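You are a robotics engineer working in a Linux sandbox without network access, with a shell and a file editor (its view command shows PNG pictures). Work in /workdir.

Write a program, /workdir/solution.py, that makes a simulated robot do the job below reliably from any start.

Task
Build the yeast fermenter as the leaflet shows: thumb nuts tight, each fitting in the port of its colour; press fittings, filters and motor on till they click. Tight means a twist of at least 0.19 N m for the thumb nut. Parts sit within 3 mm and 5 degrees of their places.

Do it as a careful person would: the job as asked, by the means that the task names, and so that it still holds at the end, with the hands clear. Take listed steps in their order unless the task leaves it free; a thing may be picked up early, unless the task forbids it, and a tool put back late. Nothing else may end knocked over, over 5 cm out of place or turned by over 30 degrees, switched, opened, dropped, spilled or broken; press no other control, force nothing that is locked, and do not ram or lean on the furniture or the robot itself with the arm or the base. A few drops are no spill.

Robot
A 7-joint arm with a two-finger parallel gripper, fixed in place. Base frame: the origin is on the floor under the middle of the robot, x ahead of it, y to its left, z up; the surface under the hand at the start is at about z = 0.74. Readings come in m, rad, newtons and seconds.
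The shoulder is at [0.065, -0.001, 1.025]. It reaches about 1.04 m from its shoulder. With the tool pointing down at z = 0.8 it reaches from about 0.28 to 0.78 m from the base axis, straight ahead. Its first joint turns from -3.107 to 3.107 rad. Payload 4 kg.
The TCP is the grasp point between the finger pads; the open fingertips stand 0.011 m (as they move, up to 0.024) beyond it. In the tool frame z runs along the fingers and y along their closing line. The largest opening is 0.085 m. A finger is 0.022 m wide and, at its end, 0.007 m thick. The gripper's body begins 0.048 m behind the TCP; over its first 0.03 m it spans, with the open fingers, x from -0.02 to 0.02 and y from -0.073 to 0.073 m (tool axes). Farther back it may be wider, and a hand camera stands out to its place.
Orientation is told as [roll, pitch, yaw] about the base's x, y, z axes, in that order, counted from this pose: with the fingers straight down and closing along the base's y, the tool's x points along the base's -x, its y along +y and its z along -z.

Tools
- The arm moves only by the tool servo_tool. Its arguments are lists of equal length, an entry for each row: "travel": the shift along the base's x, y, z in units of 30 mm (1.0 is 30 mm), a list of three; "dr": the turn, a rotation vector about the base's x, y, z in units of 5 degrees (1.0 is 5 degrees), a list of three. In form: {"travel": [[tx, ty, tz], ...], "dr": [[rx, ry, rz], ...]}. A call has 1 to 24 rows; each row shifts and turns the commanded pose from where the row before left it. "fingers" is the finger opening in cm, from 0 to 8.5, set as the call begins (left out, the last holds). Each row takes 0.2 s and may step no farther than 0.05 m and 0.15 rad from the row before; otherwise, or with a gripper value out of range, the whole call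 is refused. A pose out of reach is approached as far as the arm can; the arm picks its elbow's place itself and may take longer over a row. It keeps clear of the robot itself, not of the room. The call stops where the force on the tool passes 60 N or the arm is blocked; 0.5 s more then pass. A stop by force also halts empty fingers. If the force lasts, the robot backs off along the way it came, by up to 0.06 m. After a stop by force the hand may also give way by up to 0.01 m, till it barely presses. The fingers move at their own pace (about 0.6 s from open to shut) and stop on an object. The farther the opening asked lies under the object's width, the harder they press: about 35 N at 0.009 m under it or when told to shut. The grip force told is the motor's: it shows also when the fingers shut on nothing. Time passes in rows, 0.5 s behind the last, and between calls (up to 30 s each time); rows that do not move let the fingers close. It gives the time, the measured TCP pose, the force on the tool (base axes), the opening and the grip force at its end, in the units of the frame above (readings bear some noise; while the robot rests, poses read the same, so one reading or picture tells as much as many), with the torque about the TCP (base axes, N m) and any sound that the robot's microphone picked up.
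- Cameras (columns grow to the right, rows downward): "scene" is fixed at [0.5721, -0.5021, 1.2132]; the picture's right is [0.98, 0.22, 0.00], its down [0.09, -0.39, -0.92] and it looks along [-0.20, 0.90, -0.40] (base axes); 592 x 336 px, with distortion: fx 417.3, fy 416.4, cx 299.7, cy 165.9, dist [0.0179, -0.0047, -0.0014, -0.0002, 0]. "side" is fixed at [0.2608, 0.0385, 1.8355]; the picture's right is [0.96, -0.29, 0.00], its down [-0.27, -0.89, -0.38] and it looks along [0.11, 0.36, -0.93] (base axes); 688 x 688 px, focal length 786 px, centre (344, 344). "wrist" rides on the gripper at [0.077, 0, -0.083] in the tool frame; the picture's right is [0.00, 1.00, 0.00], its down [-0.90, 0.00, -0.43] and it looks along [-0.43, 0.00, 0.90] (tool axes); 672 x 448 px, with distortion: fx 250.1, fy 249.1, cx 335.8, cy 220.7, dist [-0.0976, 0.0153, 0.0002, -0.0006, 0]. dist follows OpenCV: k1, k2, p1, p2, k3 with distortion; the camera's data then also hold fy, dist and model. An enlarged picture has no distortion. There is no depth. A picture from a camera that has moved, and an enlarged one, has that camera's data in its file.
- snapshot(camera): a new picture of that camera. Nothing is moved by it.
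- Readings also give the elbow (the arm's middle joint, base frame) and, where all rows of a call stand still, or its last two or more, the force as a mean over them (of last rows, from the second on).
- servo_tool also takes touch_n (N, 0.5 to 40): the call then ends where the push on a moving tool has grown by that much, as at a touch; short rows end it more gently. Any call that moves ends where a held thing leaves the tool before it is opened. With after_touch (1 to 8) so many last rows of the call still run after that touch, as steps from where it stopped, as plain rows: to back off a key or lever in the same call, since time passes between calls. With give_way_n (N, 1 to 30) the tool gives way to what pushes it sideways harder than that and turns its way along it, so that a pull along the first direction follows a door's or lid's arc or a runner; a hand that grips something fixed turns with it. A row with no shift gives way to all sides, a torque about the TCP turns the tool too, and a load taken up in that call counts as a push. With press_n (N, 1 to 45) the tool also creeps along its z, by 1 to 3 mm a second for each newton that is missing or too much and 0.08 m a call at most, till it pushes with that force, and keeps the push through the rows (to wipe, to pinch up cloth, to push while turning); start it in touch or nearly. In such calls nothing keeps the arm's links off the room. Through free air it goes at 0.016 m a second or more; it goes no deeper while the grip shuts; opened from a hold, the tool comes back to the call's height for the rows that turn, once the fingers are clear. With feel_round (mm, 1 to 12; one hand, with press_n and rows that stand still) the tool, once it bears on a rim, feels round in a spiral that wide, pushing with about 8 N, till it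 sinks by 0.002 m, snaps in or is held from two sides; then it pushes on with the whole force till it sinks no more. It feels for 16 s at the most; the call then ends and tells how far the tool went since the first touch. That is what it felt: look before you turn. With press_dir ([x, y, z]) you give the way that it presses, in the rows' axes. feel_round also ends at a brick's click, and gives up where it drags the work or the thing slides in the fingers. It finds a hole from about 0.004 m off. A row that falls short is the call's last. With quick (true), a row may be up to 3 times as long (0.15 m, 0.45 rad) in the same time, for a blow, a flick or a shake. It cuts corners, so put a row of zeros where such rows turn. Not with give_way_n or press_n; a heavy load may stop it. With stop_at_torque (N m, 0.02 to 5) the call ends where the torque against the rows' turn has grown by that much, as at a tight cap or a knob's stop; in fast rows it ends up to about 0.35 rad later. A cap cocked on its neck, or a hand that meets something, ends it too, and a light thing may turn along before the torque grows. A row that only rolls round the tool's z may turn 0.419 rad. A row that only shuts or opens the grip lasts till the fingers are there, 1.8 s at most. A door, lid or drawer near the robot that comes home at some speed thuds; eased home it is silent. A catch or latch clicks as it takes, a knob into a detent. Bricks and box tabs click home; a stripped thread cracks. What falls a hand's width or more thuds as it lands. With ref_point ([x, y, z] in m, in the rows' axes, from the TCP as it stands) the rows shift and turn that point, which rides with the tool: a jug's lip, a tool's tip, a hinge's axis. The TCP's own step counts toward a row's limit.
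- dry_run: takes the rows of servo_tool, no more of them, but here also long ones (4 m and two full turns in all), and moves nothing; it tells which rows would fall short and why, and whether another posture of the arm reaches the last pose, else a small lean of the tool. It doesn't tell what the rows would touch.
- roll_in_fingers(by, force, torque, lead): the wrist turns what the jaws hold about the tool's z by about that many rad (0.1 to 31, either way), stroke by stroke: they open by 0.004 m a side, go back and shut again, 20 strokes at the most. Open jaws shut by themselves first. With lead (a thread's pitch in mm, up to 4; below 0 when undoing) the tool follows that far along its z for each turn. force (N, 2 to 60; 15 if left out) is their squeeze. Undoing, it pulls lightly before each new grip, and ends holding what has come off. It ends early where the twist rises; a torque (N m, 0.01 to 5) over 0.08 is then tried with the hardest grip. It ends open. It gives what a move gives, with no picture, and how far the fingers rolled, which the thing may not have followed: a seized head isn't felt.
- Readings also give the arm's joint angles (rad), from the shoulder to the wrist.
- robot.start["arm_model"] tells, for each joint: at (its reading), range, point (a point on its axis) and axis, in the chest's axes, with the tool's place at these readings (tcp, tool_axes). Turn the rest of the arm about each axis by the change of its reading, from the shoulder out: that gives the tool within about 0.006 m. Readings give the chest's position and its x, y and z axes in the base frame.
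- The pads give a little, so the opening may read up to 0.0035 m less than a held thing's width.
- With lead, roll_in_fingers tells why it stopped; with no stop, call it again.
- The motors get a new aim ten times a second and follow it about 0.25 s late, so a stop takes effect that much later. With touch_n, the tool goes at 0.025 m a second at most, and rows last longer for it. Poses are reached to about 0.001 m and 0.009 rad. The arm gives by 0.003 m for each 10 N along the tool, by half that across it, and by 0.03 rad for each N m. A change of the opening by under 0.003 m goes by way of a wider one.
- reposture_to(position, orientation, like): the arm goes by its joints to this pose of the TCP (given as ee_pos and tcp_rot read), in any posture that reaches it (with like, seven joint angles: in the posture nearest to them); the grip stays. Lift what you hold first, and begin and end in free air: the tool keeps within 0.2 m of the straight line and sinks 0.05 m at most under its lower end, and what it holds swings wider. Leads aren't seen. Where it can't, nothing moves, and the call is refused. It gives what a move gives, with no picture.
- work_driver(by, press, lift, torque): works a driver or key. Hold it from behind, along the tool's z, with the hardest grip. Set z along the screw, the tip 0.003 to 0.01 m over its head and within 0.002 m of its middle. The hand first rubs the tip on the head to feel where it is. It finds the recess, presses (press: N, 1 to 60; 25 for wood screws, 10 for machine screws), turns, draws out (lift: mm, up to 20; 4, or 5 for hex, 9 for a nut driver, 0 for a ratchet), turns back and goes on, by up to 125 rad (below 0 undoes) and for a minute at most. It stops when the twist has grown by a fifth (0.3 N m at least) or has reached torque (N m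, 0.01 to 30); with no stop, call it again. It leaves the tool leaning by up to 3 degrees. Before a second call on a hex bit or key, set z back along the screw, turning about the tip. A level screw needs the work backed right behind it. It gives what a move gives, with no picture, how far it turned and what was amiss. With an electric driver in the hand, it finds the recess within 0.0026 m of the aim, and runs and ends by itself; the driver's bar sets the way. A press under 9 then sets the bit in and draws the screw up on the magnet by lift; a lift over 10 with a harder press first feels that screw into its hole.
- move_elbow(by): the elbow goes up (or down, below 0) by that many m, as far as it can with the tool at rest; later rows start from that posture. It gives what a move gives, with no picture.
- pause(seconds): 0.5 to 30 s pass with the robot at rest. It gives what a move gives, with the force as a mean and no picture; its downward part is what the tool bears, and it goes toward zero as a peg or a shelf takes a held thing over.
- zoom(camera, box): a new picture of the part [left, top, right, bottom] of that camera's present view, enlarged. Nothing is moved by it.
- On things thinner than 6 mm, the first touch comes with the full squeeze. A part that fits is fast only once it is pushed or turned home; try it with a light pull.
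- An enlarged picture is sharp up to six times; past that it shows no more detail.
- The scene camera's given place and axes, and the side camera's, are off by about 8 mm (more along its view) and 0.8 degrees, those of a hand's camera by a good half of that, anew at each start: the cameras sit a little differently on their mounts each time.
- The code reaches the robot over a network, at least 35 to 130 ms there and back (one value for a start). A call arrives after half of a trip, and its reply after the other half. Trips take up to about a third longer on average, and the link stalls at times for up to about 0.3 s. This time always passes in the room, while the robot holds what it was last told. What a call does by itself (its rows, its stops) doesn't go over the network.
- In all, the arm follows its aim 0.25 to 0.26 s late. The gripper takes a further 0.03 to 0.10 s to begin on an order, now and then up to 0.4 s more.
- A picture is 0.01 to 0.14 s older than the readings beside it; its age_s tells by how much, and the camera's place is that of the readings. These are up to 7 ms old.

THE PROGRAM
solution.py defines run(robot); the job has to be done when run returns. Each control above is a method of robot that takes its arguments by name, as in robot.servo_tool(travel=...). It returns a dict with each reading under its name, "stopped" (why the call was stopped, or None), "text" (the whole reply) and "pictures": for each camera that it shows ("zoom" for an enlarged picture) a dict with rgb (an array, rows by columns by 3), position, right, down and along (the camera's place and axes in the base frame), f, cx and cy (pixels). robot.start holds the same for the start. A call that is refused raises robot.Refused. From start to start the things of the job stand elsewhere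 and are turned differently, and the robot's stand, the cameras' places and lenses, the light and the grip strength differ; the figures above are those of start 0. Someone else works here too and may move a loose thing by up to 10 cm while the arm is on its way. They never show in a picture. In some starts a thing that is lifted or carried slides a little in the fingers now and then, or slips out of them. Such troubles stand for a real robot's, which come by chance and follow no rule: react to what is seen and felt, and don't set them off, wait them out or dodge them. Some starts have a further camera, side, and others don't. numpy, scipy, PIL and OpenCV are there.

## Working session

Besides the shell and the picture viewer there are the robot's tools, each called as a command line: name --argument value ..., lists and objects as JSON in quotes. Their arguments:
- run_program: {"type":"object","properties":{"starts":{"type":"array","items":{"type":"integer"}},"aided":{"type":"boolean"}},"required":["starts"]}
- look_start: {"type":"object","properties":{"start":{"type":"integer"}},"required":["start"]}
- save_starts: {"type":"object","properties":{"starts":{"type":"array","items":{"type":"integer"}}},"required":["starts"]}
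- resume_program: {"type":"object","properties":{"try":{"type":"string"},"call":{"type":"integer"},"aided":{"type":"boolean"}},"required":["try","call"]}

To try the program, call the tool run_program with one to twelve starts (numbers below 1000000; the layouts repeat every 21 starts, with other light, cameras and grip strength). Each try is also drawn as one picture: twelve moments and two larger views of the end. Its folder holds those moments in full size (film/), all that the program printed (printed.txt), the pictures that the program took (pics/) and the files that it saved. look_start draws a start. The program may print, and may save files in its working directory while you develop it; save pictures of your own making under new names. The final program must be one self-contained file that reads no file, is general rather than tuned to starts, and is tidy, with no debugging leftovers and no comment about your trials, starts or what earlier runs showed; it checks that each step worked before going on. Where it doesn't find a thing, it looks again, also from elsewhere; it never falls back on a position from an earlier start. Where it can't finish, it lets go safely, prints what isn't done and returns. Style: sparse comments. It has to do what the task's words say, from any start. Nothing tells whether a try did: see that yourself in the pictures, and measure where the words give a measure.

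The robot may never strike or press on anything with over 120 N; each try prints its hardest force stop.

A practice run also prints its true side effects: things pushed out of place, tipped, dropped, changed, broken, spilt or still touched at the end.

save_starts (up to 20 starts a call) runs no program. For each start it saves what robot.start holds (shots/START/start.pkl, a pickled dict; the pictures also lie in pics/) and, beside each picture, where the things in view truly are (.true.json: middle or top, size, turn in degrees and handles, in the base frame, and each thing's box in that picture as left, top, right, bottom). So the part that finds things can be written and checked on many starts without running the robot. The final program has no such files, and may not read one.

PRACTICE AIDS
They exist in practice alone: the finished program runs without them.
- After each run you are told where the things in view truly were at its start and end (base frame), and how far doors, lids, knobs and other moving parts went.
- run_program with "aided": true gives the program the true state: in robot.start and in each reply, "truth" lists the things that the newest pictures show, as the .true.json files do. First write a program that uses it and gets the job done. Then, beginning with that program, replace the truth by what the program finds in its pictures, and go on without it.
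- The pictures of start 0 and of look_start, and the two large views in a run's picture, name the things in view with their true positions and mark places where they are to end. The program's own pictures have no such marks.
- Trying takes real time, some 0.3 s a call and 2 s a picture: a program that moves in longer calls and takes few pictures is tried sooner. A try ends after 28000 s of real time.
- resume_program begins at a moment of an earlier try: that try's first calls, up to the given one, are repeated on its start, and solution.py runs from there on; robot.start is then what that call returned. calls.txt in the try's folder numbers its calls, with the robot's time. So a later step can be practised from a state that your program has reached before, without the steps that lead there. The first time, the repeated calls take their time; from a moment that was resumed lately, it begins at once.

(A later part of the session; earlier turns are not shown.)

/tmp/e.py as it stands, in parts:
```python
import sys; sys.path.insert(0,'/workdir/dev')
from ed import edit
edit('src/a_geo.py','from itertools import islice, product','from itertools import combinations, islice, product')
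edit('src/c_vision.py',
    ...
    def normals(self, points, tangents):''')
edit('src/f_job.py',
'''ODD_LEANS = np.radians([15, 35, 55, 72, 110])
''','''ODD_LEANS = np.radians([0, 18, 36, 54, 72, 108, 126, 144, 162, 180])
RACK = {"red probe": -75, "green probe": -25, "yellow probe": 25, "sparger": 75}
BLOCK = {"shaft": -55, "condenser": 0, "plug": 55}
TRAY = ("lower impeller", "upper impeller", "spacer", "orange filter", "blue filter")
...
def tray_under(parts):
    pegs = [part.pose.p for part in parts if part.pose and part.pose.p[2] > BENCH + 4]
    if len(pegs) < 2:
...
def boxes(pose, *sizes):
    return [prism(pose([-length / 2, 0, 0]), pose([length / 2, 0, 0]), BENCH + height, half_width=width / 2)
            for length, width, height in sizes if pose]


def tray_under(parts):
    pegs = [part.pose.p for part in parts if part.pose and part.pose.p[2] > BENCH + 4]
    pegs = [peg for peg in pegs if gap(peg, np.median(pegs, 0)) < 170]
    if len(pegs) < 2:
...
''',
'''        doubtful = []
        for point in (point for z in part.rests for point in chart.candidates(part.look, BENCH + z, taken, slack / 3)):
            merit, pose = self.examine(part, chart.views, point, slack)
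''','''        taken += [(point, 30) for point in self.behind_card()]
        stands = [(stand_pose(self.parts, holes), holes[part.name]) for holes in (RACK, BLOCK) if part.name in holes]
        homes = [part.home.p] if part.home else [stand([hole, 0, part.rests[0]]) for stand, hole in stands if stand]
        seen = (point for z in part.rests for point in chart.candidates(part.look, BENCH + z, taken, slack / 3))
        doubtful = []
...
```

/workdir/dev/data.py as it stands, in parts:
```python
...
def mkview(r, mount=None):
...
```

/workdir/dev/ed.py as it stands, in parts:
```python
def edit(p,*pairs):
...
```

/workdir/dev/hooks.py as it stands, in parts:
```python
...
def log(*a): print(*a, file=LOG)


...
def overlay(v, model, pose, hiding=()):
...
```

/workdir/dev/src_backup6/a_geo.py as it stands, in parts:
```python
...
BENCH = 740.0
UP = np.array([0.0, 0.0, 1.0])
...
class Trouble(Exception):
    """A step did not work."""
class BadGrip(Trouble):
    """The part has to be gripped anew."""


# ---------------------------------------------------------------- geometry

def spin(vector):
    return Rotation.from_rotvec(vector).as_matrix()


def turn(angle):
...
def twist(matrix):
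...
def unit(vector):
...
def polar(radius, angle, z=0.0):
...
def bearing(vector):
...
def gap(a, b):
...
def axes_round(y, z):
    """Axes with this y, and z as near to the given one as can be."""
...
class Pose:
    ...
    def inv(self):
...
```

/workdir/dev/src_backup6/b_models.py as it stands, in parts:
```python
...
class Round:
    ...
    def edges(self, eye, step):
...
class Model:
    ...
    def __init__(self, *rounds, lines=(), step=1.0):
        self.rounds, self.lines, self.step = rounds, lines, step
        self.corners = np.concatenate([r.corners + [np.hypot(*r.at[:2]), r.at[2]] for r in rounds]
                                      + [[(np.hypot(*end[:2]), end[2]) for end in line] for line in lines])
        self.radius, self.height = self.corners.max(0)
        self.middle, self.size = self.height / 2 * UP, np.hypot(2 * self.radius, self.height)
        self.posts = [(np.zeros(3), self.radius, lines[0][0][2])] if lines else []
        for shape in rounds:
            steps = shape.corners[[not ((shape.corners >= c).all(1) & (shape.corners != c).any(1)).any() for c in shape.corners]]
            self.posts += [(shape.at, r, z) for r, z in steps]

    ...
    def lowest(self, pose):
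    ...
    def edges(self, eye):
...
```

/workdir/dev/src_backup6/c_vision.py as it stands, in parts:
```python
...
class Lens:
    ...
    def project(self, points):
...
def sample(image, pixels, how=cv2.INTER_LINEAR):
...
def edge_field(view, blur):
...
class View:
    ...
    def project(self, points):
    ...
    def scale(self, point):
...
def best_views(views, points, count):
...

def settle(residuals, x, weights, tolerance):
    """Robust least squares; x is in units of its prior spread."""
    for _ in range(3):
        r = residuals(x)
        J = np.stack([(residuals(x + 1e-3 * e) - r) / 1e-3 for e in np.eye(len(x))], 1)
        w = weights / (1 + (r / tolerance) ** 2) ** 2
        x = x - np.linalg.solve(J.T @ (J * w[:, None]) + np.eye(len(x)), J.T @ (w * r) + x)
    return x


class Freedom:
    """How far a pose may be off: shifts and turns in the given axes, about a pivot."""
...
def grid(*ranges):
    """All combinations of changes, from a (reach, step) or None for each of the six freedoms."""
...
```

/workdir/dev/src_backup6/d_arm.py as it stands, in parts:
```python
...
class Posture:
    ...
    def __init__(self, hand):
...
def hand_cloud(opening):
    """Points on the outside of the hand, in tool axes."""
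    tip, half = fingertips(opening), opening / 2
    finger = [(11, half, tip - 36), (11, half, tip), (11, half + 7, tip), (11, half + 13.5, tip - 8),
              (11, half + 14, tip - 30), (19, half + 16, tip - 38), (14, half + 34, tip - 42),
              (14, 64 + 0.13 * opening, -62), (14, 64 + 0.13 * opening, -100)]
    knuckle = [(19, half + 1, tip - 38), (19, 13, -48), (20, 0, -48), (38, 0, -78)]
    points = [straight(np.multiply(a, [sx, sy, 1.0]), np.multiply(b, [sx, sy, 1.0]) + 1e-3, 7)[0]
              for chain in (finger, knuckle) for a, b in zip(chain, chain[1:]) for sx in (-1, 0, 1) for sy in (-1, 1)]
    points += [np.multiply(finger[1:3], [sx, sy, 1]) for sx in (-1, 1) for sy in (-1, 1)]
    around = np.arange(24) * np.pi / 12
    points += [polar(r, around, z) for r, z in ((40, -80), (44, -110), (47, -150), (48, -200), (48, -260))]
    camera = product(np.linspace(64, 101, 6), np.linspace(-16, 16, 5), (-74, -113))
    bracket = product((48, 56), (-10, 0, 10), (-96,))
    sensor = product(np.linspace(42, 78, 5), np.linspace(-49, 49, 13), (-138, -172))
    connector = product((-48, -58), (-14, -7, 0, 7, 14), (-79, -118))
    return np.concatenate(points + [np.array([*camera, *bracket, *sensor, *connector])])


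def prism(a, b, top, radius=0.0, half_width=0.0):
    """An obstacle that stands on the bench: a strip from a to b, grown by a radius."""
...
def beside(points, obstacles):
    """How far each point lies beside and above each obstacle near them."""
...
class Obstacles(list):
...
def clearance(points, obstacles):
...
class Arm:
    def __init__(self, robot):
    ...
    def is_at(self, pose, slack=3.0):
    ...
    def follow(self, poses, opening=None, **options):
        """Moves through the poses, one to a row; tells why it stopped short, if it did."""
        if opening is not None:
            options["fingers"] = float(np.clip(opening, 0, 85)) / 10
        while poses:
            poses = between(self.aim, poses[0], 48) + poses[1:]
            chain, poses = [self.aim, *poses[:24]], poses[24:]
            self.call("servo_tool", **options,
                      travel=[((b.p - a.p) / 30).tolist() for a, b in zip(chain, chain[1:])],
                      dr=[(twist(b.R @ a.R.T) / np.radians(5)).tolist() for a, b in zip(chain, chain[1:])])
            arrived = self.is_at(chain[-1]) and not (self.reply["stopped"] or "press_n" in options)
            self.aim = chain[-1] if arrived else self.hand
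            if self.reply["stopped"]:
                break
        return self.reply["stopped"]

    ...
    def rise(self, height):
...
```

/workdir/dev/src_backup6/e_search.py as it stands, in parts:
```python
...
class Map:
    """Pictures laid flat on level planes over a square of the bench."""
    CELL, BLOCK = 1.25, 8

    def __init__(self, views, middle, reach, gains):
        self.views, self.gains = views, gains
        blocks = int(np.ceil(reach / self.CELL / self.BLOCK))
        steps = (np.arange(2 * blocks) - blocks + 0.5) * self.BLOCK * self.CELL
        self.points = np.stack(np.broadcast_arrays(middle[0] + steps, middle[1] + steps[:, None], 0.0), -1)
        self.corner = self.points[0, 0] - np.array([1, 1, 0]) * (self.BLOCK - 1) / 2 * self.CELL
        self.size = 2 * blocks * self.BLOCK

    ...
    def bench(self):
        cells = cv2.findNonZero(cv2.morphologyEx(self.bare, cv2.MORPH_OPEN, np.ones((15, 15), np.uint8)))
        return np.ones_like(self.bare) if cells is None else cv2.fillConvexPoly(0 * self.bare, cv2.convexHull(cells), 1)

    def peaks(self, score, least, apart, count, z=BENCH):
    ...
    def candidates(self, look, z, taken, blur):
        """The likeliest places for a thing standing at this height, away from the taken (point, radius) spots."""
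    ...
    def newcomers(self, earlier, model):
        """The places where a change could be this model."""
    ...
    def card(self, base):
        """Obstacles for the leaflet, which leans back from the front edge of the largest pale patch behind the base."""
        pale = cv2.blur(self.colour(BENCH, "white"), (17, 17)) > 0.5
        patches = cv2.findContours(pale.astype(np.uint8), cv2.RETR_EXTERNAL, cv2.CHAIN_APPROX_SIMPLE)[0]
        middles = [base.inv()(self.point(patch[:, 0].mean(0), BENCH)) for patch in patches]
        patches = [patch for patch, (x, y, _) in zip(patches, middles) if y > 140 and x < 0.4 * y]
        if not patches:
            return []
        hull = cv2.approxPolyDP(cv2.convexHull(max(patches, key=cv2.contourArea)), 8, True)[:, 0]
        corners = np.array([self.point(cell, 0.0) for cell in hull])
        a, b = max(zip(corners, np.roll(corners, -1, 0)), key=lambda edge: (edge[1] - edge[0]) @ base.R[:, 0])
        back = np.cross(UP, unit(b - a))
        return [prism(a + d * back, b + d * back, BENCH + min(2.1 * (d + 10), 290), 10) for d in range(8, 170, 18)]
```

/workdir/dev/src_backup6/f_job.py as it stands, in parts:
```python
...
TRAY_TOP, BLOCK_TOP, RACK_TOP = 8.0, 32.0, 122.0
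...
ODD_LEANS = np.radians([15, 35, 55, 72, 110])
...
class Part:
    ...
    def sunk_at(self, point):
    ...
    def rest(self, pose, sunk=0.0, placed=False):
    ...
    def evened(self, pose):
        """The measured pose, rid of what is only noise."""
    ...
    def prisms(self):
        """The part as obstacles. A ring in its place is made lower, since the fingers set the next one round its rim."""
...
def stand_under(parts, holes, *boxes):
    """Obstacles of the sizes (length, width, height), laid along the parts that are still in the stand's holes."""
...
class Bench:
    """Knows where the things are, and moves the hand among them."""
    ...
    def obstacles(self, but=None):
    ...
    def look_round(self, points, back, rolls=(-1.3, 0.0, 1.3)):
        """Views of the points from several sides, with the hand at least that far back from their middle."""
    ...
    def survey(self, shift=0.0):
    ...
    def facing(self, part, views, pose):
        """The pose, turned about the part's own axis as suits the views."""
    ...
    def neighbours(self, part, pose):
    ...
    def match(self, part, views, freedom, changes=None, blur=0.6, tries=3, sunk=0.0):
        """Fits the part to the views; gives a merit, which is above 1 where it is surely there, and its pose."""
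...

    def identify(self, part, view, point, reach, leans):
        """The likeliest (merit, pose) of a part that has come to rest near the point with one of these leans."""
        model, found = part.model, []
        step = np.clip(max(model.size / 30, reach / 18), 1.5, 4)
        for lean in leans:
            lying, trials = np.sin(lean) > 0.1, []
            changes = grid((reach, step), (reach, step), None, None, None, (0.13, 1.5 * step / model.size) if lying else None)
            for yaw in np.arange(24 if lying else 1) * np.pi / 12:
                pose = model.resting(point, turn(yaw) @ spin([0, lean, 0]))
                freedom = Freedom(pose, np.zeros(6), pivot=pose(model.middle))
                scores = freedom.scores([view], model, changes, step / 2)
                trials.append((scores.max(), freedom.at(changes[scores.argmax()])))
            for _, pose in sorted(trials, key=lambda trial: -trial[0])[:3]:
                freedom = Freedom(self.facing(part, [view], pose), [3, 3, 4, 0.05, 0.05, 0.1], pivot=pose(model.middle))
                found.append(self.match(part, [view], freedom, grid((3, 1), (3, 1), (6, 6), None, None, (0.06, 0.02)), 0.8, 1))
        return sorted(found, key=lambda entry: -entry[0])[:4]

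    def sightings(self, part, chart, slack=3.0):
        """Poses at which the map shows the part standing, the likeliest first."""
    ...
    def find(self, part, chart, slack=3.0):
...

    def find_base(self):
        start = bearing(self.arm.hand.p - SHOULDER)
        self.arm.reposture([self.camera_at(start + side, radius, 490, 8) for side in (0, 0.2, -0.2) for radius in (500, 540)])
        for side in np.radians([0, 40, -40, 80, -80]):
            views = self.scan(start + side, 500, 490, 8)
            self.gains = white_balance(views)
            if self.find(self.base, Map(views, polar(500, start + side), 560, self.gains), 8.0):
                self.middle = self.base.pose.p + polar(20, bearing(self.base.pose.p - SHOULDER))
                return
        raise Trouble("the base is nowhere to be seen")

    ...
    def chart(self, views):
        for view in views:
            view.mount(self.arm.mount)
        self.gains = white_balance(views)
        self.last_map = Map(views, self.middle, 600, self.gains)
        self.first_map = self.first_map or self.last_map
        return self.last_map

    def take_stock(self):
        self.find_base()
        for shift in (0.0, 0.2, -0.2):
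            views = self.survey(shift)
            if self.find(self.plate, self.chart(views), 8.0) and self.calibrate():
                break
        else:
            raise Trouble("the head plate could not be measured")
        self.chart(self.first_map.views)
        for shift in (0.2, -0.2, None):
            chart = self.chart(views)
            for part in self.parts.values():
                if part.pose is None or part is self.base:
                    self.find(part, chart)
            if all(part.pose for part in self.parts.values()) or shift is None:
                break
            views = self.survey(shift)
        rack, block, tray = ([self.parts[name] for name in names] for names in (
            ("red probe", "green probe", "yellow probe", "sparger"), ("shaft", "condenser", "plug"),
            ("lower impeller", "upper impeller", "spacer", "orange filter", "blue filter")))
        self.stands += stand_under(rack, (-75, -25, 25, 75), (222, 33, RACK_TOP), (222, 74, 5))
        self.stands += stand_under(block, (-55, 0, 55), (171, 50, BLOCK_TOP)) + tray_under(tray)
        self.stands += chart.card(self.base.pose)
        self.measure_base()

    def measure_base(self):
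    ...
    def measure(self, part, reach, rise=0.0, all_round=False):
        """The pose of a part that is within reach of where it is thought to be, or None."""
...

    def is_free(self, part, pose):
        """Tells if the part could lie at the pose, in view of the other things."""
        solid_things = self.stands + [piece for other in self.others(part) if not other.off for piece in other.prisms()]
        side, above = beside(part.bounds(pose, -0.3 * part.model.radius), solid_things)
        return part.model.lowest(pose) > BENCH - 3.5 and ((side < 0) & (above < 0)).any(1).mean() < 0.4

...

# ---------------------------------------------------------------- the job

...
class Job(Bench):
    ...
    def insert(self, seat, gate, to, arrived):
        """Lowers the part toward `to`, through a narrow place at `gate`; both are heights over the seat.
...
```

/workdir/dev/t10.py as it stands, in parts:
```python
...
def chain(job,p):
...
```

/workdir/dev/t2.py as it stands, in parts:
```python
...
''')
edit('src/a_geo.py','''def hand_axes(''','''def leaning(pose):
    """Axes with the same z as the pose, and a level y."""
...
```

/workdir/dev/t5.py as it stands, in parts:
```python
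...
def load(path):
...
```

View /tmp/a.png

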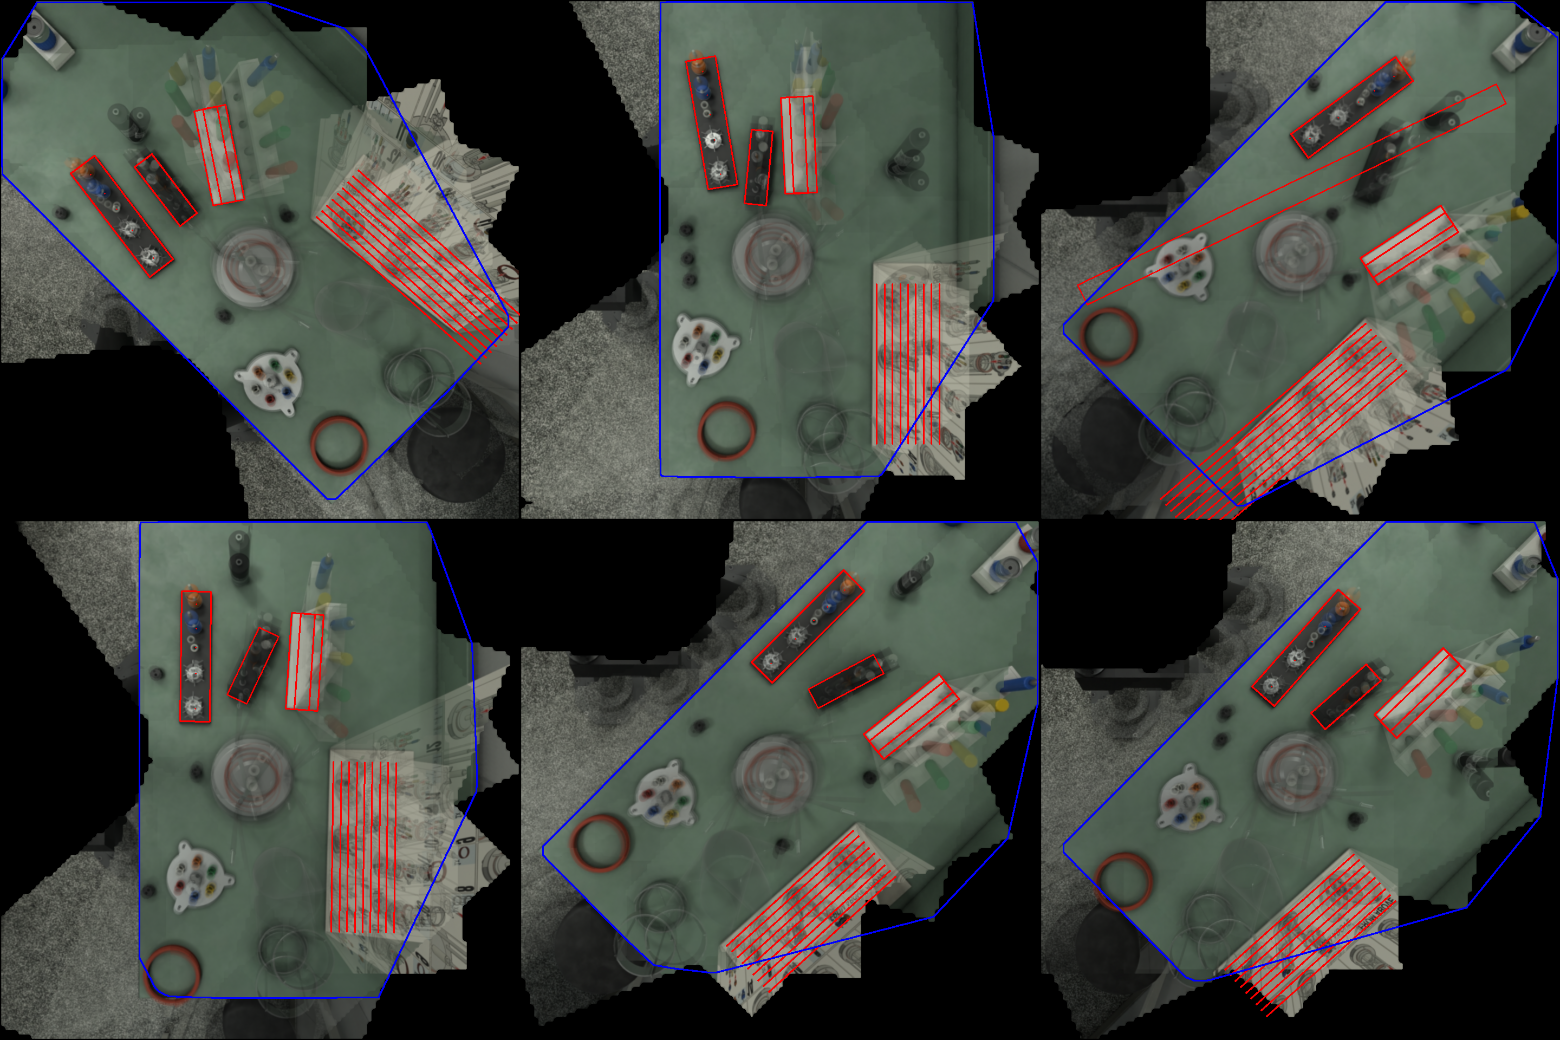

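```bash
cd /workdir; python3 - <<'EOF'
s=open('/tmp/e.py').read()
i=s.index("'''        doubtful = []\n        for point in (point for z")
s=s[:i]+"""'''        doubtful = []
        for point in (point for z in part.rests for point in chart.candidates(part.look, BENCH + z, taken, slack / 3)):
''','''        seen = (point for z in part.rests for point in chart.candidates(part.look, BENCH + z, taken, slack / 3))
        doubtful = []
        for point in chain([part.home.p] if part.home else [], seen):
''')
"""
s=s.replace("import combinations, islice","import chain, combinations, islice").replace("[0, 18, 36, 54, 72, 108, 126, 144, 162, 180]","[0, 22, 45, 68, 112, 135, 158, 180]")
open('/tmp/e.py','w').write(s)
EOF
python3 /tmp/e.py; cat > /tmp/e2.py <<'EOF'
import sys; sys.path.insert(0,'/workdir/dev')
from ed import edit
edit('src/d_arm.py','''            chain, poses = [self.aim, *poses[:24]], poses[24:]''','''            rows, poses = [self.aim, *poses[:24]], poses[24:]''',
'''for a, b in zip(chain, chain[1:])],
                      dr=[(twist(b.R @ a.R.T) / np.radians(5)).tolist() for a, b in zip(chain, chain[1:])])
            arrived = self.is_at(chain[-1]) and''','''for a, b in zip(rows, rows[1:])],
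                      dr=[(twist(b.R @ a.R.T) / np.radians(5)).tolist() for a, b in zip(rows, rows[1:])])
            arrived = self.is_at(rows[-1]) and''',
'self.aim = chain[-1] if','self.aim = rows[-1] if',
'for chain in (finger, knuckle) for a, b in zip(chain, chain[1:])','for corners in (finger, knuckle) for a, b in zip(corners, corners[1:])')
edit('src/e_search.py',
'''    """Pictures laid flat on level planes over a square of the bench."""''',
'''    """Pictures laid flat on level planes over a square of the bench; nothing is sought within the shunned obstacles."""''',
'''    def __init__(self, views, middle, reach, gains):
        self.views, self.gains = views, gains
''','''    def __init__(self, views, middle, reach, gains, shunned=()):
        self.views, self.gains, self.shunned = views, gains, shunned
''',
'''        return np.ones_like(self.bare) if cells is None else cv2.fillConvexPoly(0 * self.bare, cv2.convexHull(cells), 1)
''','''        top = np.ones_like(self.bare) if cells is None else cv2.fillConvexPoly(0 * self.bare, cv2.convexHull(cells), 1)
        free = (beside(self.points.reshape(-1, 3), self.shunned)[0] > 0).all(1).reshape(self.points.shape[:2])
        return top * cv2.resize(np.uint8(free), top.shape)
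''',
'''        back = np.cross(UP, unit(b - a))
        return [prism(a + d * back, b + d * back, BENCH + min(2.1 * (d + 10), 290), 10) for d in range(8, 170, 18)]
''','''        front = Pose(a, turn(bearing(b - a)))
        x, y, _ = front.inv()(corners).T
        a, b, back = front([x[y < 20].min(), 0, 0]), front([x[y < 20].max(), 0, 0]), front.R[:, 1]
        slope = [prism(a + d * back, b + d * back, BENCH + 2.1 * (d + 10), 10) for d in range(8, 130, 18)]
        return slope + [prism(a + 300 * back, b + 300 * back, BENCH + 290, 10, 166)]
''')
edit('src/f_job.py',
'Map(views, self.middle, 600, self.gains)','Map(views, self.middle, 600, self.gains, self.card)',
'''        for shift in (0.2, -0.2, None):
            chart = self.chart(views)
            for part in self.parts.values():
                if part.pose is None or part is self.base:
                    self.find(part, chart)
            if all(part.pose for part in self.parts.values()) or shift is None:
                break
            views = self.survey(shift)
        rack, block, tray = ([self.parts[name] for name in names] for names in (
            ("red probe", "green probe", "yellow probe", "sparger"), ("shaft", "condenser", "plug"),
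            ("lower impeller", "upper impeller", "spacer", "orange filter", "blue filter")))
        self.stands += stand_under(rack, (-75, -25, 25, 75), (222, 33, RACK_TOP), (222, 74, 5))
        self.stands += stand_under(block, (-55, 0, 55), (171, 50, BLOCK_TOP)) + tray_under(tray)
        self.stands += chart.card(self.base.pose)
        self.measure_base()
''','''        self.find(self.base, self.chart(views))
        self.card = self.last_map.card(self.base.pose)
        for shift in (0.2, -0.2, None):
            chart = self.chart(views)
            for part in self.parts.values():
                if part.pose is None:
                    self.find(part, chart)
            rack, block = self.find_stand(RACK, chart), self.find_stand(BLOCK, chart)
            if all(part.pose for part in self.parts.values()) or shift is None:
                break
            views = self.survey(shift)
        self.stands += boxes(rack, (222, 33, RACK_TOP), (222, 74, 5)) + boxes(block, (171, 50, BLOCK_TOP))
        self.stands += tray_under([self.parts[name] for name in TRAY])
        self.measure_base()
''',
'''    def find_base(self):''','''    def find_stand(self, holes, chart):
        """A stand's pose; its parts that were found elsewhere, or not at all, are sought in their holes."""
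        stand = stand_pose(self.parts, holes)
        for name, hole in holes.items() if stand else ():
            part = self.parts[name]
            home = stand @ Pose([hole, 0, part.rests[0]])
            if part.pose is None or gap(part.pose.p, home.p) > 6:
                part.home = home
                self.find(part, chart)
        return stand

    def find_base(self):''')
s=open('/workdir/src/f_job.py').read()
i=s.index('    def is_free(self'); j=s.index('# ---------------------------------------------------------------- the job')
s=s[:i]+'''    def could_lie(self, part, pose):
        """Tells if a pose is borne up, lies in no other thing and, if fallen over, did not show in the first pictures."""
        bounds, height, others = part.bounds(pose, 0), part.model.lowest(pose) - BENCH, self.others(part)
        solids = self.stands + self.card + [piece for other in others if not other.off for piece in other.prisms()]
        side, above = beside(part.bounds(pose, -0.3 * part.model.radius), solids)
        if height < -3.5 or ((side < 0) & (above < 0)).any(1).mean() > 0.4:
            return False
        if height > 6 and clearance(bounds, self.stands + [piece for other in others for piece in other.prisms()]) > 5:
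            return False
        earlier = best_views(self.first_map.views, bounds, 2) if pose.lean > 0.2 else []
        return self.match(part, earlier, Freedom(pose, [1, 1, 1, 0.01, 0.01, 0.01]))[0] < 0.85

    def inspect(self, part, point, reach):
        """Looks for the part near the point from three sides; tells if it is there."""
        model, extent = part.model, reach + part.model.size / 2
        ring = point + polar(extent, np.arange(16) * np.pi / 8)
        views = self.look_round(np.concatenate([ring, ring + 1.5 * model.radius * UP]), 70 + extent)
        for view in views:
            view.explain(self.neighbours(part, Pose(point)))
        coarse = grid(None, (42, 3), None, (0.3, 0.05), None, (0.3, 0.05))
        fine = grid((3, 1.5), (6, 3), (3, 1.5), (0.07, 0.017), None, (0.07, 0.017))
        best, most = None, 1.05
        for leans in (part.leans, ODD_LEANS):
            for view, (_, pose) in ((view, found) for view in views for found in self.identify(part, view, point, reach, leans)):
                axes = axes_round(unit(pose(model.middle) - view.camera.p), view.camera.R[:, 0])
                for changes, blur in ((coarse, 1.2), (fine, 0.7)):
                    freedom = Freedom(pose, [3, 10, 3, 0.1, 0.1, 0.1], axes, pose(model.middle))
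                    merit, pose = self.match(part, views, freedom, changes, blur, 2)
                    if merit > most and self.could_lie(part, pose):
                        best, most = pose, merit
                    if merit < 0.7 * most:
                        break
            if best:
                part.rest(part.evened(best))
                break
        return bool(best)

    def places(self, part, chart, last, leans, count):
        """Where the part may have come to rest, as (point, reach), the likeliest first."""
        on_vessel = [(self.base.pose.p + height * UP, 70) for height in ((150, 25) if self.glass.placed else (25,))]
        doubtful, reach = [], 0.3 * part.model.size + 14
        for point in sorted(chart.newcomers(self.first_map, part.model), key=lambda point: gap(point, last))[:count]:
            views = best_views(chart.views, part.bounds(Pose(point), 10), 2)
            found = [entry for view in views for entry in self.identify(part, view, point, reach, leans)]
            found = (entry for entry in sorted(found, key=lambda entry: -entry[0]) if self.could_lie(part, entry[1]))
            merit, pose = next(found, (0, Pose(point)))
            place = np.array([*pose(part.model.middle)[:2], BENCH]), reach
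            if merit > 1:
                yield place
            else:
                doubtful.append((merit, place))
        yield from on_vessel
        yield from (place for _, place in sorted(doubtful, key=lambda entry: -entry[0])[:4])
        yield np.array([*last[:2], BENCH]), 70

    def search(self, part, last):
        """Finds a part that was last known to be at a point, however it has come to rest."""
        for shift, leans, count in ((0.0, part.leans, 30), (0.2, np.union1d(part.leans, ODD_LEANS), 8)):
            part.rest(None)
            self.arm.rise(BENCH + 300)
            chart = self.chart(self.survey(shift))
            for pose in islice(self.sightings(part, chart), 3):
                if sunk := part.sunk_at(pose.p):
                    part.rest(pose, sunk)
                if self.measure(part, 4, all_round=True) if sunk else self.inspect(part, pose.p, 12):
                    return
                part.rest(None)
            if any(self.inspect(part, *place) for place in self.places(part, chart, last, leans, count)):
                return
        raise Trouble(f"the {part.name} is nowhere to be seen")


'''+s[j:]
open('/workdir/src/f_job.py','w').write(s)
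EOF
python3 /tmp/e2.py
cat > dev/t11.py <<'EOF'
exec(open('/workdir/dev/t5.py').read())
import re
def cks(d): return sorted(glob.glob(d+'/ck_*.pkl'),key=lambda s:int(s.split('_')[-1][:-4]))
def views_at(d,calls,mount):
    V=[]
    with open(d+'/views.pkl','rb') as f:
        while True:
            try: r=pickle.load(f)
            except EOFError: break
            if r[0] in calls: V.append(mkview(r,mount))
            if r[0]>=max(calls): break
    return V
def job_at(d,call=None):
    C=cks(d); path=C[1] if call is None else [c for c in C if int(c.split('_')[-1][:-4])<=call][-1]
    job=load(path); m=job.first_map; job.unseen=[]; job.failed=[]; job.held=None
    job.gains=m[2]; job.first_map=Map(views_at(d,[c for _,c in m[1]],job.arm.mount),job.middle,600,m[2])
    job.stands=Obstacles(o for o in job.stands if o[5]!=10); job.card=job.first_map.card(job.base.pose)
    return job
def truth_err(d,call,p,pose):
    T=pickle.load(open(d+'/truths.pkl','rb')).get(call,[]); c=pose(p.model.middle)
    tr=min(T,key=lambda t:np.linalg.norm(np.array(t['centre'])*1000-c),default=None)
    return tr and (tr['name'][:8],(c-np.array(tr['centre'])*1000).round(),tr['tilt'])
def reinspect(d,call,name,point,reach=None,z=0,job=None):
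    job=job or job_at(d,call); p=job.parts[name]; p.rest(None); n=0
    for l in open(d+'/log.txt'):
        if m:=re.match(r'  #(\d+)',l): n=int(m.group(1))
        if l.startswith(' look_round') and n>=call-1: k=int(l.split()[1]); break
    V=views_at(d,range(call-16,call+1),job.arm.mount)[-k:]
    job.look_round=lambda *a,**kw: V
    M=[]; match=Bench.match.__get__(job)
    def mm(*a,**k):
        r=match(*a,**k)
        if sys._getframe(1).f_code.co_name=='inspect': M.append(r)
        return r
    job.match=mm; t=time.time()
    ok=job.inspect(p,np.array([*point,BENCH+z]),reach or 0.3*p.model.size+14)
    m,pose=max(M,key=lambda e:e[0]); pose=p.pose if ok else pose
    print(d[-10:],call,name,ok,f'{m:.2f} lean={np.degrees(pose.lean):.0f} z={p.model.lowest(pose)-BENCH:.0f} {time.time()-t:.0f}s',truth_err(d,call,p,pose),flush=True)
    ims=[overlay(v,p.model,pose,job.neighbours(p,pose)) for v in V]
    return np.hstack([(im*(0.6+0.4*v.unexplained[...,None])).astype(np.uint8) for im,v in zip(ims,V)])
EOF
grep -n "^ inspect shaft\|^DROP" runs/024_start123/log.txt | cut -c1-160 | head -14
cat > /tmp/a.py <<'EOF'
exec(open('/workdir/dev/t11.py').read())
R='/workdir/runs/024_start'
C=[('112',135,'lower impeller',(278,-462)),('115',522,'upper impeller',(382,467),70,25),('117',148,'shaft',(478,6),70),('117',605,'nut 1',(500,110),70,150),('112',120,'lower impeller',(325,-382),70,25),('117',105,'shaft',(508,-112))]
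k=int(sys.argv[1])
for i,c in enumerate(C):
    if i%2==k: cv2.imwrite(f'/tmp/r{i}.png',reinspect(R+c[0],*c[1:]))
EOF
(python3 /tmp/a.py 0 & python3 /tmp/a.py 1; wait)
```

```text
93:DROP shaft 18/23 [499.3   31.46  69.5 ] to base 28
140: inspect shaft @95 [500.  60.] False merit=0.70/0.00 [466.94 -11.23 787.8 ] lean=102 az=72 err=[-11.17  20.41 -63.21] ttilt=0
151: inspect shaft @101 [498.  32.] False merit=0.72/0.00 [371.58  63.98 740.86] lean=82 az=-30 err=[-69.68  -0.54 -86.18] ttilt=0
191: inspect shaft @132 [720.  -2.] False merit=1.18/0.00 [682.18 124.15 732.84] lean=84 az=-89 err=[184.1   25.99 -97.49] ttilt=0
208: inspect shaft @142 [750.  14.] False merit=1.04/0.00 [702.98  -1.25 783.29] lean=30 az=2 err=[237.48 -31.25   4.88] ttilt=0
229: inspect shaft @152 [776. -23.] True merit=1.11/0.00 [686.24  -1.88 756.79] lean=30 az=2 err=[221.01 -31.97 -21.77] ttilt=0
407: inspect shaft @250 [563. 485.] False merit=0.98/0.00 [601.64 591.17 719.48] lean=88 az=-112 err=[  77.73  497.48 -115.14] ttilt=0
424: inspect shaft @256 [560. 475.] False merit=0.85/0.00 [507.64 555.86 741.89] lean=90 az=-36 err=[ 63.49 485.51 -95.56] ttilt=0
437: inspect shaft @262 [563. 484.] False merit=0.89/0.00 [629.8  468.63 741.13] lean=90 az=144 err=[ 75.97 476.99 -95.89] ttilt=0
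456: inspect shaft @268 [660. 573.] False merit=0.76/0.00 [678.09 598.41 749.36] lean=95 az=175 err=[112.17 573.76 -93.68] ttilt=0
478: inspect shaft @277 [728. 554.] False merit=0.86/0.00 [700.76 693.53 704.15] lean=79 az=-94 err=[ 196.97  596.34 -120.55] ttilt=0
501: inspect shaft @287 [767. 541.] False merit=0.74/0.00 [752.36 572.66 742.28] lean=90 az=0 err=[320.86 541.83 -95.01] ttilt=0
514: inspect shaft @295 [500.  60.] False merit=0.64/0.00 [466.39 -12.79 782.16] lean=98 az=73 err=[-13.62  20.31 -64.22] ttilt=0
525: inspect shaft @301 [564. 486.] False merit=0.30/0.00 [622.02 599.08 757.86] lean=106 az=-94 err=[118.84 503.39 -97.96] ttilt=0
4_start115 522 upper impeller False 0.67 lean=31 z=8 68s ('impeller', array([  1.,  -4., -24.]), 90)
4_start112 135 lower impeller True 1.10 lean=48 z=6 80s ('impeller', array([-0.,  1.,  0.]), 131)
4_start117 605 nut 1 False 1.02 lean=43 z=145 41s ('head pla', array([ 2.,  1., -3.]), 0)
4_start117 148 shaft True 1.54 lean=43 z=0 70s ('stirrer ', array([ 0., -1., -0.]), 43)
4_start117 105 shaft False 0.98 lean=89 z=-1 61s ('condense', array([ 30.,  -9., -45.]), 0)
4_start112 120 lower impeller False 0.69 lean=92 z=-10 50s ('impeller', array([19., 34., -6.]), 131)
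```

```bash
cd /workdir; python3 - <<'EOF'
import cv2,numpy as np
ims=[cv2.imread(f'/tmp/r{i}.png') for i in (0,1,3)]
ims=[cv2.resize(i,(1700,int(i.shape[0]*1700/i.shape[1]))) for i in ims]
cv2.imwrite('/tmp/a.png',np.vstack(ims))
EOF
```

```text
(no output)
```

View /tmp/a.png

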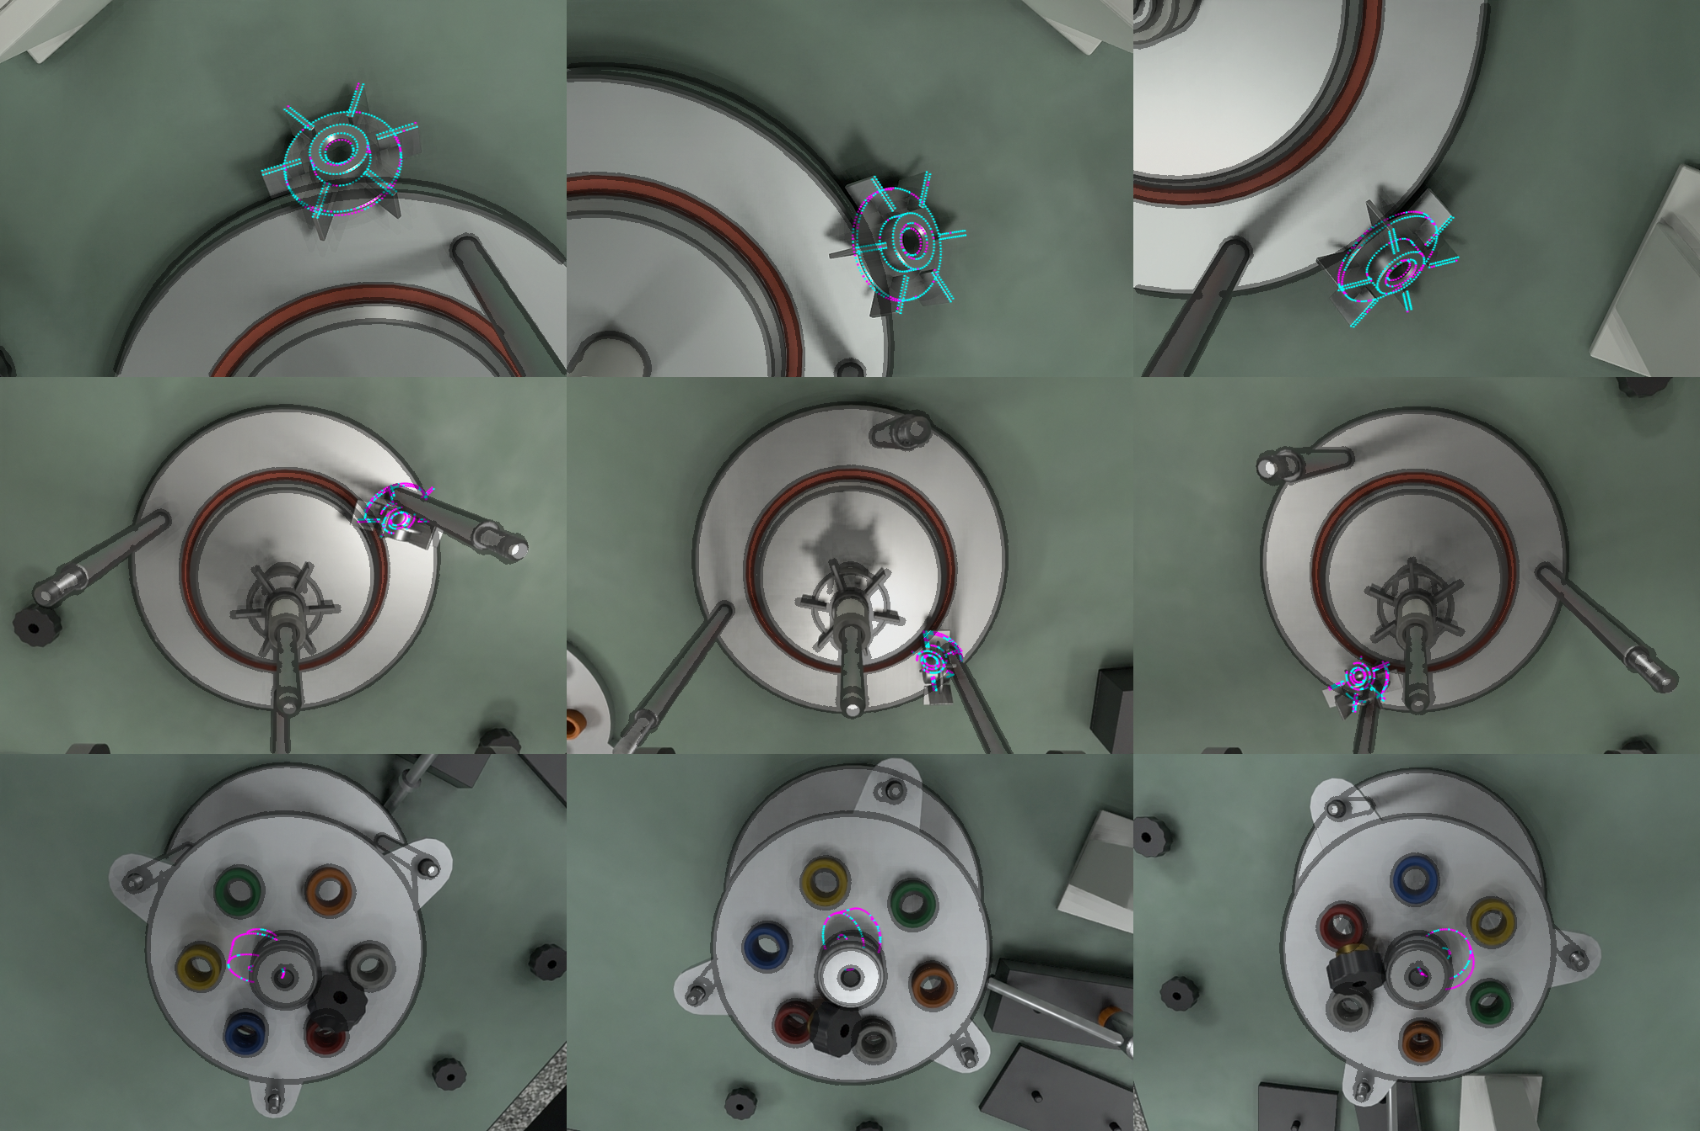

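```bash
cd /workdir; cat > /tmp/a.py <<'EOF'
exec(open('/workdir/dev/t11.py').read())
R='/workdir/runs/024_start'
for s,call,name,c,leans in (('115',522,'upper impeller',(403.6,395.8,783.5),[90]),('117',605,'nut 1',(471,113,906),[52])):
    d=R+s; job=job_at(d,call); p=job.parts[name]; p.rest(None)
    V=views_at(d,range(call-16,call+1),job.arm.mount)[-3:]
    print([round(v.scale(np.array(c)),2) for v in V])
    for ex in (0,1):
      if ex:
        for v in V: v.explain(job.neighbours(p,Pose(c)))
        edge_field.cache_clear()
      best=[]
      for yaw in np.arange(24)*np.pi/12:
        Rm=turn(yaw)@spin([0,np.radians(leans[0]),0]); pose=Pose(np.array(c)-Rm@p.model.middle,Rm)
        pose=job.facing(p,V,pose)
        m,pose=job.match(p,V,Freedom(pose,[3,3,3,.1,.1,.1],pivot=pose(p.model.middle)),grid((3,1.5),(3,1.5),(3,1.5),None,None,(0.12,0.06)),0.8,1); best.append((m,pose))
      m,pose=max(best,key=lambda e:e[0]); print(s,ex,round(m,2),np.degrees(pose.lean),pose(p.model.middle),job.could_lie(p,pose),p.model.lowest(pose)-BENCH)
    for z in ((25,) if s=='115' else (150,158)):
      for v in V:
        for reach in (70,20):
            pt=np.array([*(job.base.pose.p[:2] if reach==70 else c[:2]),BENCH+z])
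            print(z,reach,[(round(m,2),round(float(np.linalg.norm(q(p.model.middle)-c))),round(np.degrees(q.lean))) for m,q in job.identify(p,v,pt,reach,p.leans)])
EOF
python3 /tmp/a.py
```

```text
[np.float64(2.33), np.float64(2.03), np.float64(1.92)]
115 0 0.64 90.44327150493243 [403.54 393.63 785.51] True 21.44355196084416
115 1 0.63 90.1112217782636 [405.16 399.   781.02] True 16.99058572007948
25 70 [(np.float64(0.64), 21, 4), (np.float64(0.55), 47, 90), (np.float64(0.46), 44, 89), (np.float64(0.45), 44, 91)]
25 20 [(np.float64(1.02), 24, 89), (np.float64(0.91), 26, 90), (np.float64(0.64), 24, 3), (np.float64(0.56), 30, 91)]
25 70 [(np.float64(0.65), 37, 89), (np.float64(0.46), 44, 91), (np.float64(0.46), 48, 93), (np.float64(0.45), 112, 4)]
25 20 [(np.float64(0.75), 17, 1), (np.float64(0.62), 10, 89), (np.float64(0.41), 25, 89), (np.float64(0.36), 25, 94)]
25 70 [(np.float64(0.73), 140, 88), (np.float64(0.5), 144, 90), (np.float64(0.29), 135, 2), (np.float64(0.29), 144, 90)]
25 20 [(np.float64(1.05), 8, 91), (np.float64(0.94), 9, 89), (np.float64(0.64), 13, 90), (np.float64(0.56), 15, 2)]
[np.float64(2.51), np.float64(2.47), np.float64(2.55)]
117 0 1.68 51.6381973685636 [471.26 112.81 906.11] True 154.3604343596512
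117 1 1.68 51.6381973685636 [471.26 112.81 906.11] True 154.3604343596512
150 70 [(0.65, 56, 179), (np.float64(0.65), 56, 51), (np.float64(0.47), 50, 49), (np.float64(0.42), 69, 2)]
150 20 [(np.float64(1.52), 2, 53), (np.float64(1.48), 3, 52), (np.float64(1.39), 2, 53), (np.float64(1.38), 10, 1)]
150 70 [(np.float64(1.13), 44, 53), (np.float64(1.13), 45, 88), (np.float64(0.94), 47, 91), (np.float64(0.92), 41, 50)]
150 20 [(np.float64(1.83), 4, 52), (np.float64(1.82), 4, 52), (np.float64(1.8), 5, 52), (np.float64(1.03), 19, 88)]
150 70 [(np.float64(1.59), 77, 87), (np.float64(1.57), 77, 88), (np.float64(0.94), 78, 91), (0.58, 55, 178)]
150 20 [(np.float64(1.83), 5, 52), (np.float64(1.04), 14, 52), (np.float64(0.65), 28, 176), (np.float64(0.65), 25, 2)]
158 70 [(np.float64(0.43), 102, 89), (np.float64(0.38), 68, 1), (np.float64(0.37), 65, 55), (np.float64(0.34), 52, 51)]
158 20 [(np.float64(1.54), 1, 53), (np.float64(1.49), 0, 53), (np.float64(1.47), 1, 52), (np.float64(1.08), 8, 6)]
158 70 [(np.float64(1.13), 44, 52), (np.float64(0.91), 93, 91), (np.float64(0.88), 45, 90), (np.float64(0.86), 44, 3)]
158 20 [(np.float64(1.87), 3, 52), (np.float64(1.81), 3, 52), (np.float64(1.8), 2, 52), (np.float64(0.79), 18, 89)]
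158 70 [(np.float64(1.67), 76, 87), (np.float64(1.59), 76, 87), (np.float64(0.97), 75, 90), (np.float64(0.54), 106, 52)]
158 20 [(np.float64(1.82), 4, 52), (np.float64(0.78), 4, 50), (np.float64(0.56), 23, 5), (np.float64(0.54), 19, 52)]
```

```bash
cd /workdir; cat > /tmp/e3.py <<'EOF'
import sys; sys.path.insert(0,'/workdir/dev')
from ed import edit
edit('src/c_vision.py','''def settle(residuals''','''def busiest(views, middle, reach, size):
    """The three points round the middle at which a thing of this size would account for most unexplained edges."""
    points, found = middle + grid((reach, 3), (reach, 3), None, None, None, None)[:, :3], []
    points = points[np.linalg.norm(points - middle, axis=1) < reach]
    busy = sum(sample(cv2.GaussianBlur(np.linalg.norm(edge_field(view, 0.5), axis=-1), (0, 0), size / 4 * view.scale(middle)),
                      view.project(points + 10 * UP)[None])[0] for view in views)
    while len(found) < 3 and np.max(busy) > 0:
        found.append(points[busy.argmax()])
        busy[np.linalg.norm(points - found[-1], axis=1) < 0.3 * size + 14] = 0
    return found


def settle(residuals''')
s=open('/workdir/src/f_job.py').read()
i=s.index('    def inspect(self'); j=s.index('# ---------------------------------------------------------------- the job')
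s=s[:i]+'''    def recognise(self, part, views, point, leans):
        """The pose of the part near the point that suits all the views, or None."""
        coarse = grid(None, (42, 3), None, (0.3, 0.05), None, (0.3, 0.05))
        fine = grid((3, 1.5), (6, 3), (3, 1.5), (0.07, 0.017), None, (0.07, 0.017))
        best, most, middle = None, 1.05, part.model.middle
        for view in views:
            for _, pose in self.identify(part, view, point, leans):
                axes = axes_round(unit(pose(middle) - view.camera.p), view.camera.R[:, 0])
                for changes, blur in ((coarse, 1.2), (fine, 0.7)):
                    freedom = Freedom(pose, [3, 10, 3, 0.1, 0.1, 0.1], axes, pose(middle))
                    merit, pose = self.match(part, views, freedom, changes, blur, 2)
                    if merit > most and self.could_lie(part, pose):
                        best, most = pose, merit
                    if merit < 0.7 * most:
                        break
        return best

    def inspect(self, part, point, wide=False, propped=False):
        """Looks for the part near the point from three sides, also as propped on something; tells if it is there."""
        model = part.model
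        extent = (80 if wide else model.leeway) + model.size / 2
        ring = point + polar(extent, np.arange(16) * np.pi / 8)
        views = self.look_round(np.concatenate([ring, ring + 1.5 * model.radius * UP]), 70 + extent)
        for view in views:
            view.explain(self.neighbours(part, Pose(point)))
        spots = busiest(views, point, 105, model) if wide else [point]
        for spot, leans in [(spot, part.leans) for spot in spots] + [(spot, ODD_LEANS) for spot in spots[:2] if propped]:
            if pose := self.recognise(part, views, spot, leans):
                part.rest(part.evened(pose))
                return True
        return False

    def places(self, part, chart, last, leans, count):
        """Where the part may have come to rest, as (point, wide), the likeliest first."""
        doubtful = []
        for point in sorted(chart.newcomers(self.first_map, part.model), key=lambda point: gap(point, last))[:count]:
            views = best_views(chart.views, part.bounds(Pose(point), 10), 2)
            found = sorted((entry for view in views for entry in self.identify(part, view, point, leans)), key=lambda entry: -entry[0])
            merit, pose = next((entry for entry in found if self.could_lie(part, entry[1])), (0, None))
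            if merit > 1:
                yield np.array([*pose(part.model.middle)[:2], BENCH]), False
            else:
                doubtful.append((merit - gap(point, last) / 500, point))
        for height in (153, 25) if self.glass.placed else (25,):
            yield self.base.pose.p + height * UP, True
        yield np.array([*last[:2], BENCH]), True
        yield from ((point, False) for _, point in sorted(doubtful, key=lambda entry: -entry[0])[:4])

    def search(self, part, last):
        """Finds a part that was last known to be at a point, however it has come to rest."""
        for shift, leans, count in ((0.0, part.leans, 30), (0.2, np.union1d(part.leans, ODD_LEANS), 8)):
            part.rest(None)
            self.arm.rise(BENCH + 300)
            chart = self.chart(self.survey(shift))
            for pose in islice(self.sightings(part, chart), 3):
                if sunk := part.sunk_at(pose.p):
                    part.rest(pose, sunk)
                if self.measure(part, 4, all_round=True) if sunk else self.inspect(part, pose.p):
                    return
                part.rest(None)
            for point, wide in self.places(part, chart, last, leans, count):
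                if self.inspect(part, point, wide, propped=gap(point, last) < 170):
                    return
        raise Lost(f"the {part.name} is nowhere to be seen")


'''+s[j:]
open('/workdir/src/f_job.py','w').write(s)
edit('src/f_job.py','''    def identify(self, part, view, point, reach, leans):''','''    def identify(self, part, view, point, leans):''',
'''        model, found = part.model, []
        step = np.clip(max(model.size / 30, reach / 18), 1.5, 4)
''','''        model, reach, found = part.model, part.model.leeway, []
        step = np.clip(max(model.size / 30, reach / 18), 1.5, 4)
''')
edit('src/c_vision.py','reach, size):\n    """The three points round the middle at which a thing of this size would','reach, model):\n    """The three points round the middle at which the model would',
'(0, 0), size / 4','(0, 0), model.size / 4','< 0.3 * size + 14] = 0','< model.leeway] = 0')
edit('src/b_models.py','''np.hypot(2 * self.radius, self.height)
''','''np.hypot(2 * self.radius, self.height)
        self.leeway = 0.3 * self.size + 14
''')
edit('src/a_geo.py','''    """The part has to be gripped anew."""
''','''    """The part has to be gripped anew."""


class Lost(Trouble):
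    """A thorough search did not find the part."""
''')
edit('dev/t11.py','point,reach=None,z=0,job=None','point,wide=False,z=0,job=None,propped=True','reach or 0.3*p.model.size+14)','wide,propped)',"co_name=='inspect'","co_name=='recognise'","m,pose=max(M,key=lambda e:e[0])","m,pose=max(M,key=lambda e:e[0],default=(0,Pose()))")
EOF
python3 /tmp/e3.py
cat > /tmp/a.py <<'EOF'
exec(open('/workdir/dev/t11.py').read())
R='/workdir/runs/024_start'
b=busiest
def busiest(*a):
    r=b(*a); print('   spots',[x[:2].round() for x in r]); return r
C=[('123',95,'shaft',(500,60),1,25),('117',605,'nut 1',(500,110),1,153),('117',148,'shaft',(478,6),1),('112',120,'lower impeller',(325,-382),1,25),('123',152,'shaft',(776,-23)),('112',159,'lower impeller',(243,-407),1),('123',101,'shaft',(498,32),1),('115',522,'upper impeller',(382,467),1,25)]
k=int(sys.argv[1])
for i,c in enumerate(C):
    if i%2==k: cv2.imwrite(f'/tmp/r{i}.png',reinspect(R+c[0],*c[1:]))
EOF
(python3 /tmp/a.py 0 >/tmp/o0 & python3 /tmp/a.py 1 >/tmp/o1; wait; cat /tmp/o0 /tmp/o1)
```

```text
   spots [array([500.,  36.]), array([491.,  90.]), array([464.,  -6.])]
4_start123 95 shaft True 1.60 lean=0 z=29 56s ('stirrer ', array([ 0., -1., -0.]), 0)
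   spots [array([484., -36.]), array([505., -87.]), array([439., -69.])]
4_start117 148 shaft True 1.21 lean=86 z=24 15s ('condense', array([  0.,  35., -19.]), 0)
4_start123 152 shaft False 1.12 lean=30 z=18 45s ('acidity ', array([102., 130., -11.]), 0)
   spots [array([498.,  32.]), array([444.,  41.]), array([471., -16.])]
4_start123 101 shaft True 1.58 lean=0 z=30 51s ('stirrer ', array([ 0., -0.,  0.]), 0)
   spots [array([503.,  20.]), array([524.,  41.]), array([524., 113.])]
4_start117 605 nut 1 False 1.02 lean=102 z=102 104s ('stirrer ', array([23., 21., 65.]), 44)
   spots [array([ 265., -454.]), array([ 271., -424.]), array([ 346., -394.])]
4_start112 120 lower impeller False 0.73 lean=105 z=-5 117s ('impeller', array([ 9., 27.,  0.]), 131)
   spots [array([ 258., -458.]), array([ 270., -431.]), array([ 141., -404.])]
4_start112 159 lower impeller False 0.94 lean=48 z=6 89s ('impeller', array([-0.,  1., -0.]), 131)
   spots [array([397., 398.]), array([421., 416.]), array([406., 473.])]
4_start115 522 upper impeller False 0.96 lean=91 z=20 88s ('impeller', array([-0.,  1.,  1.]), 90)
```

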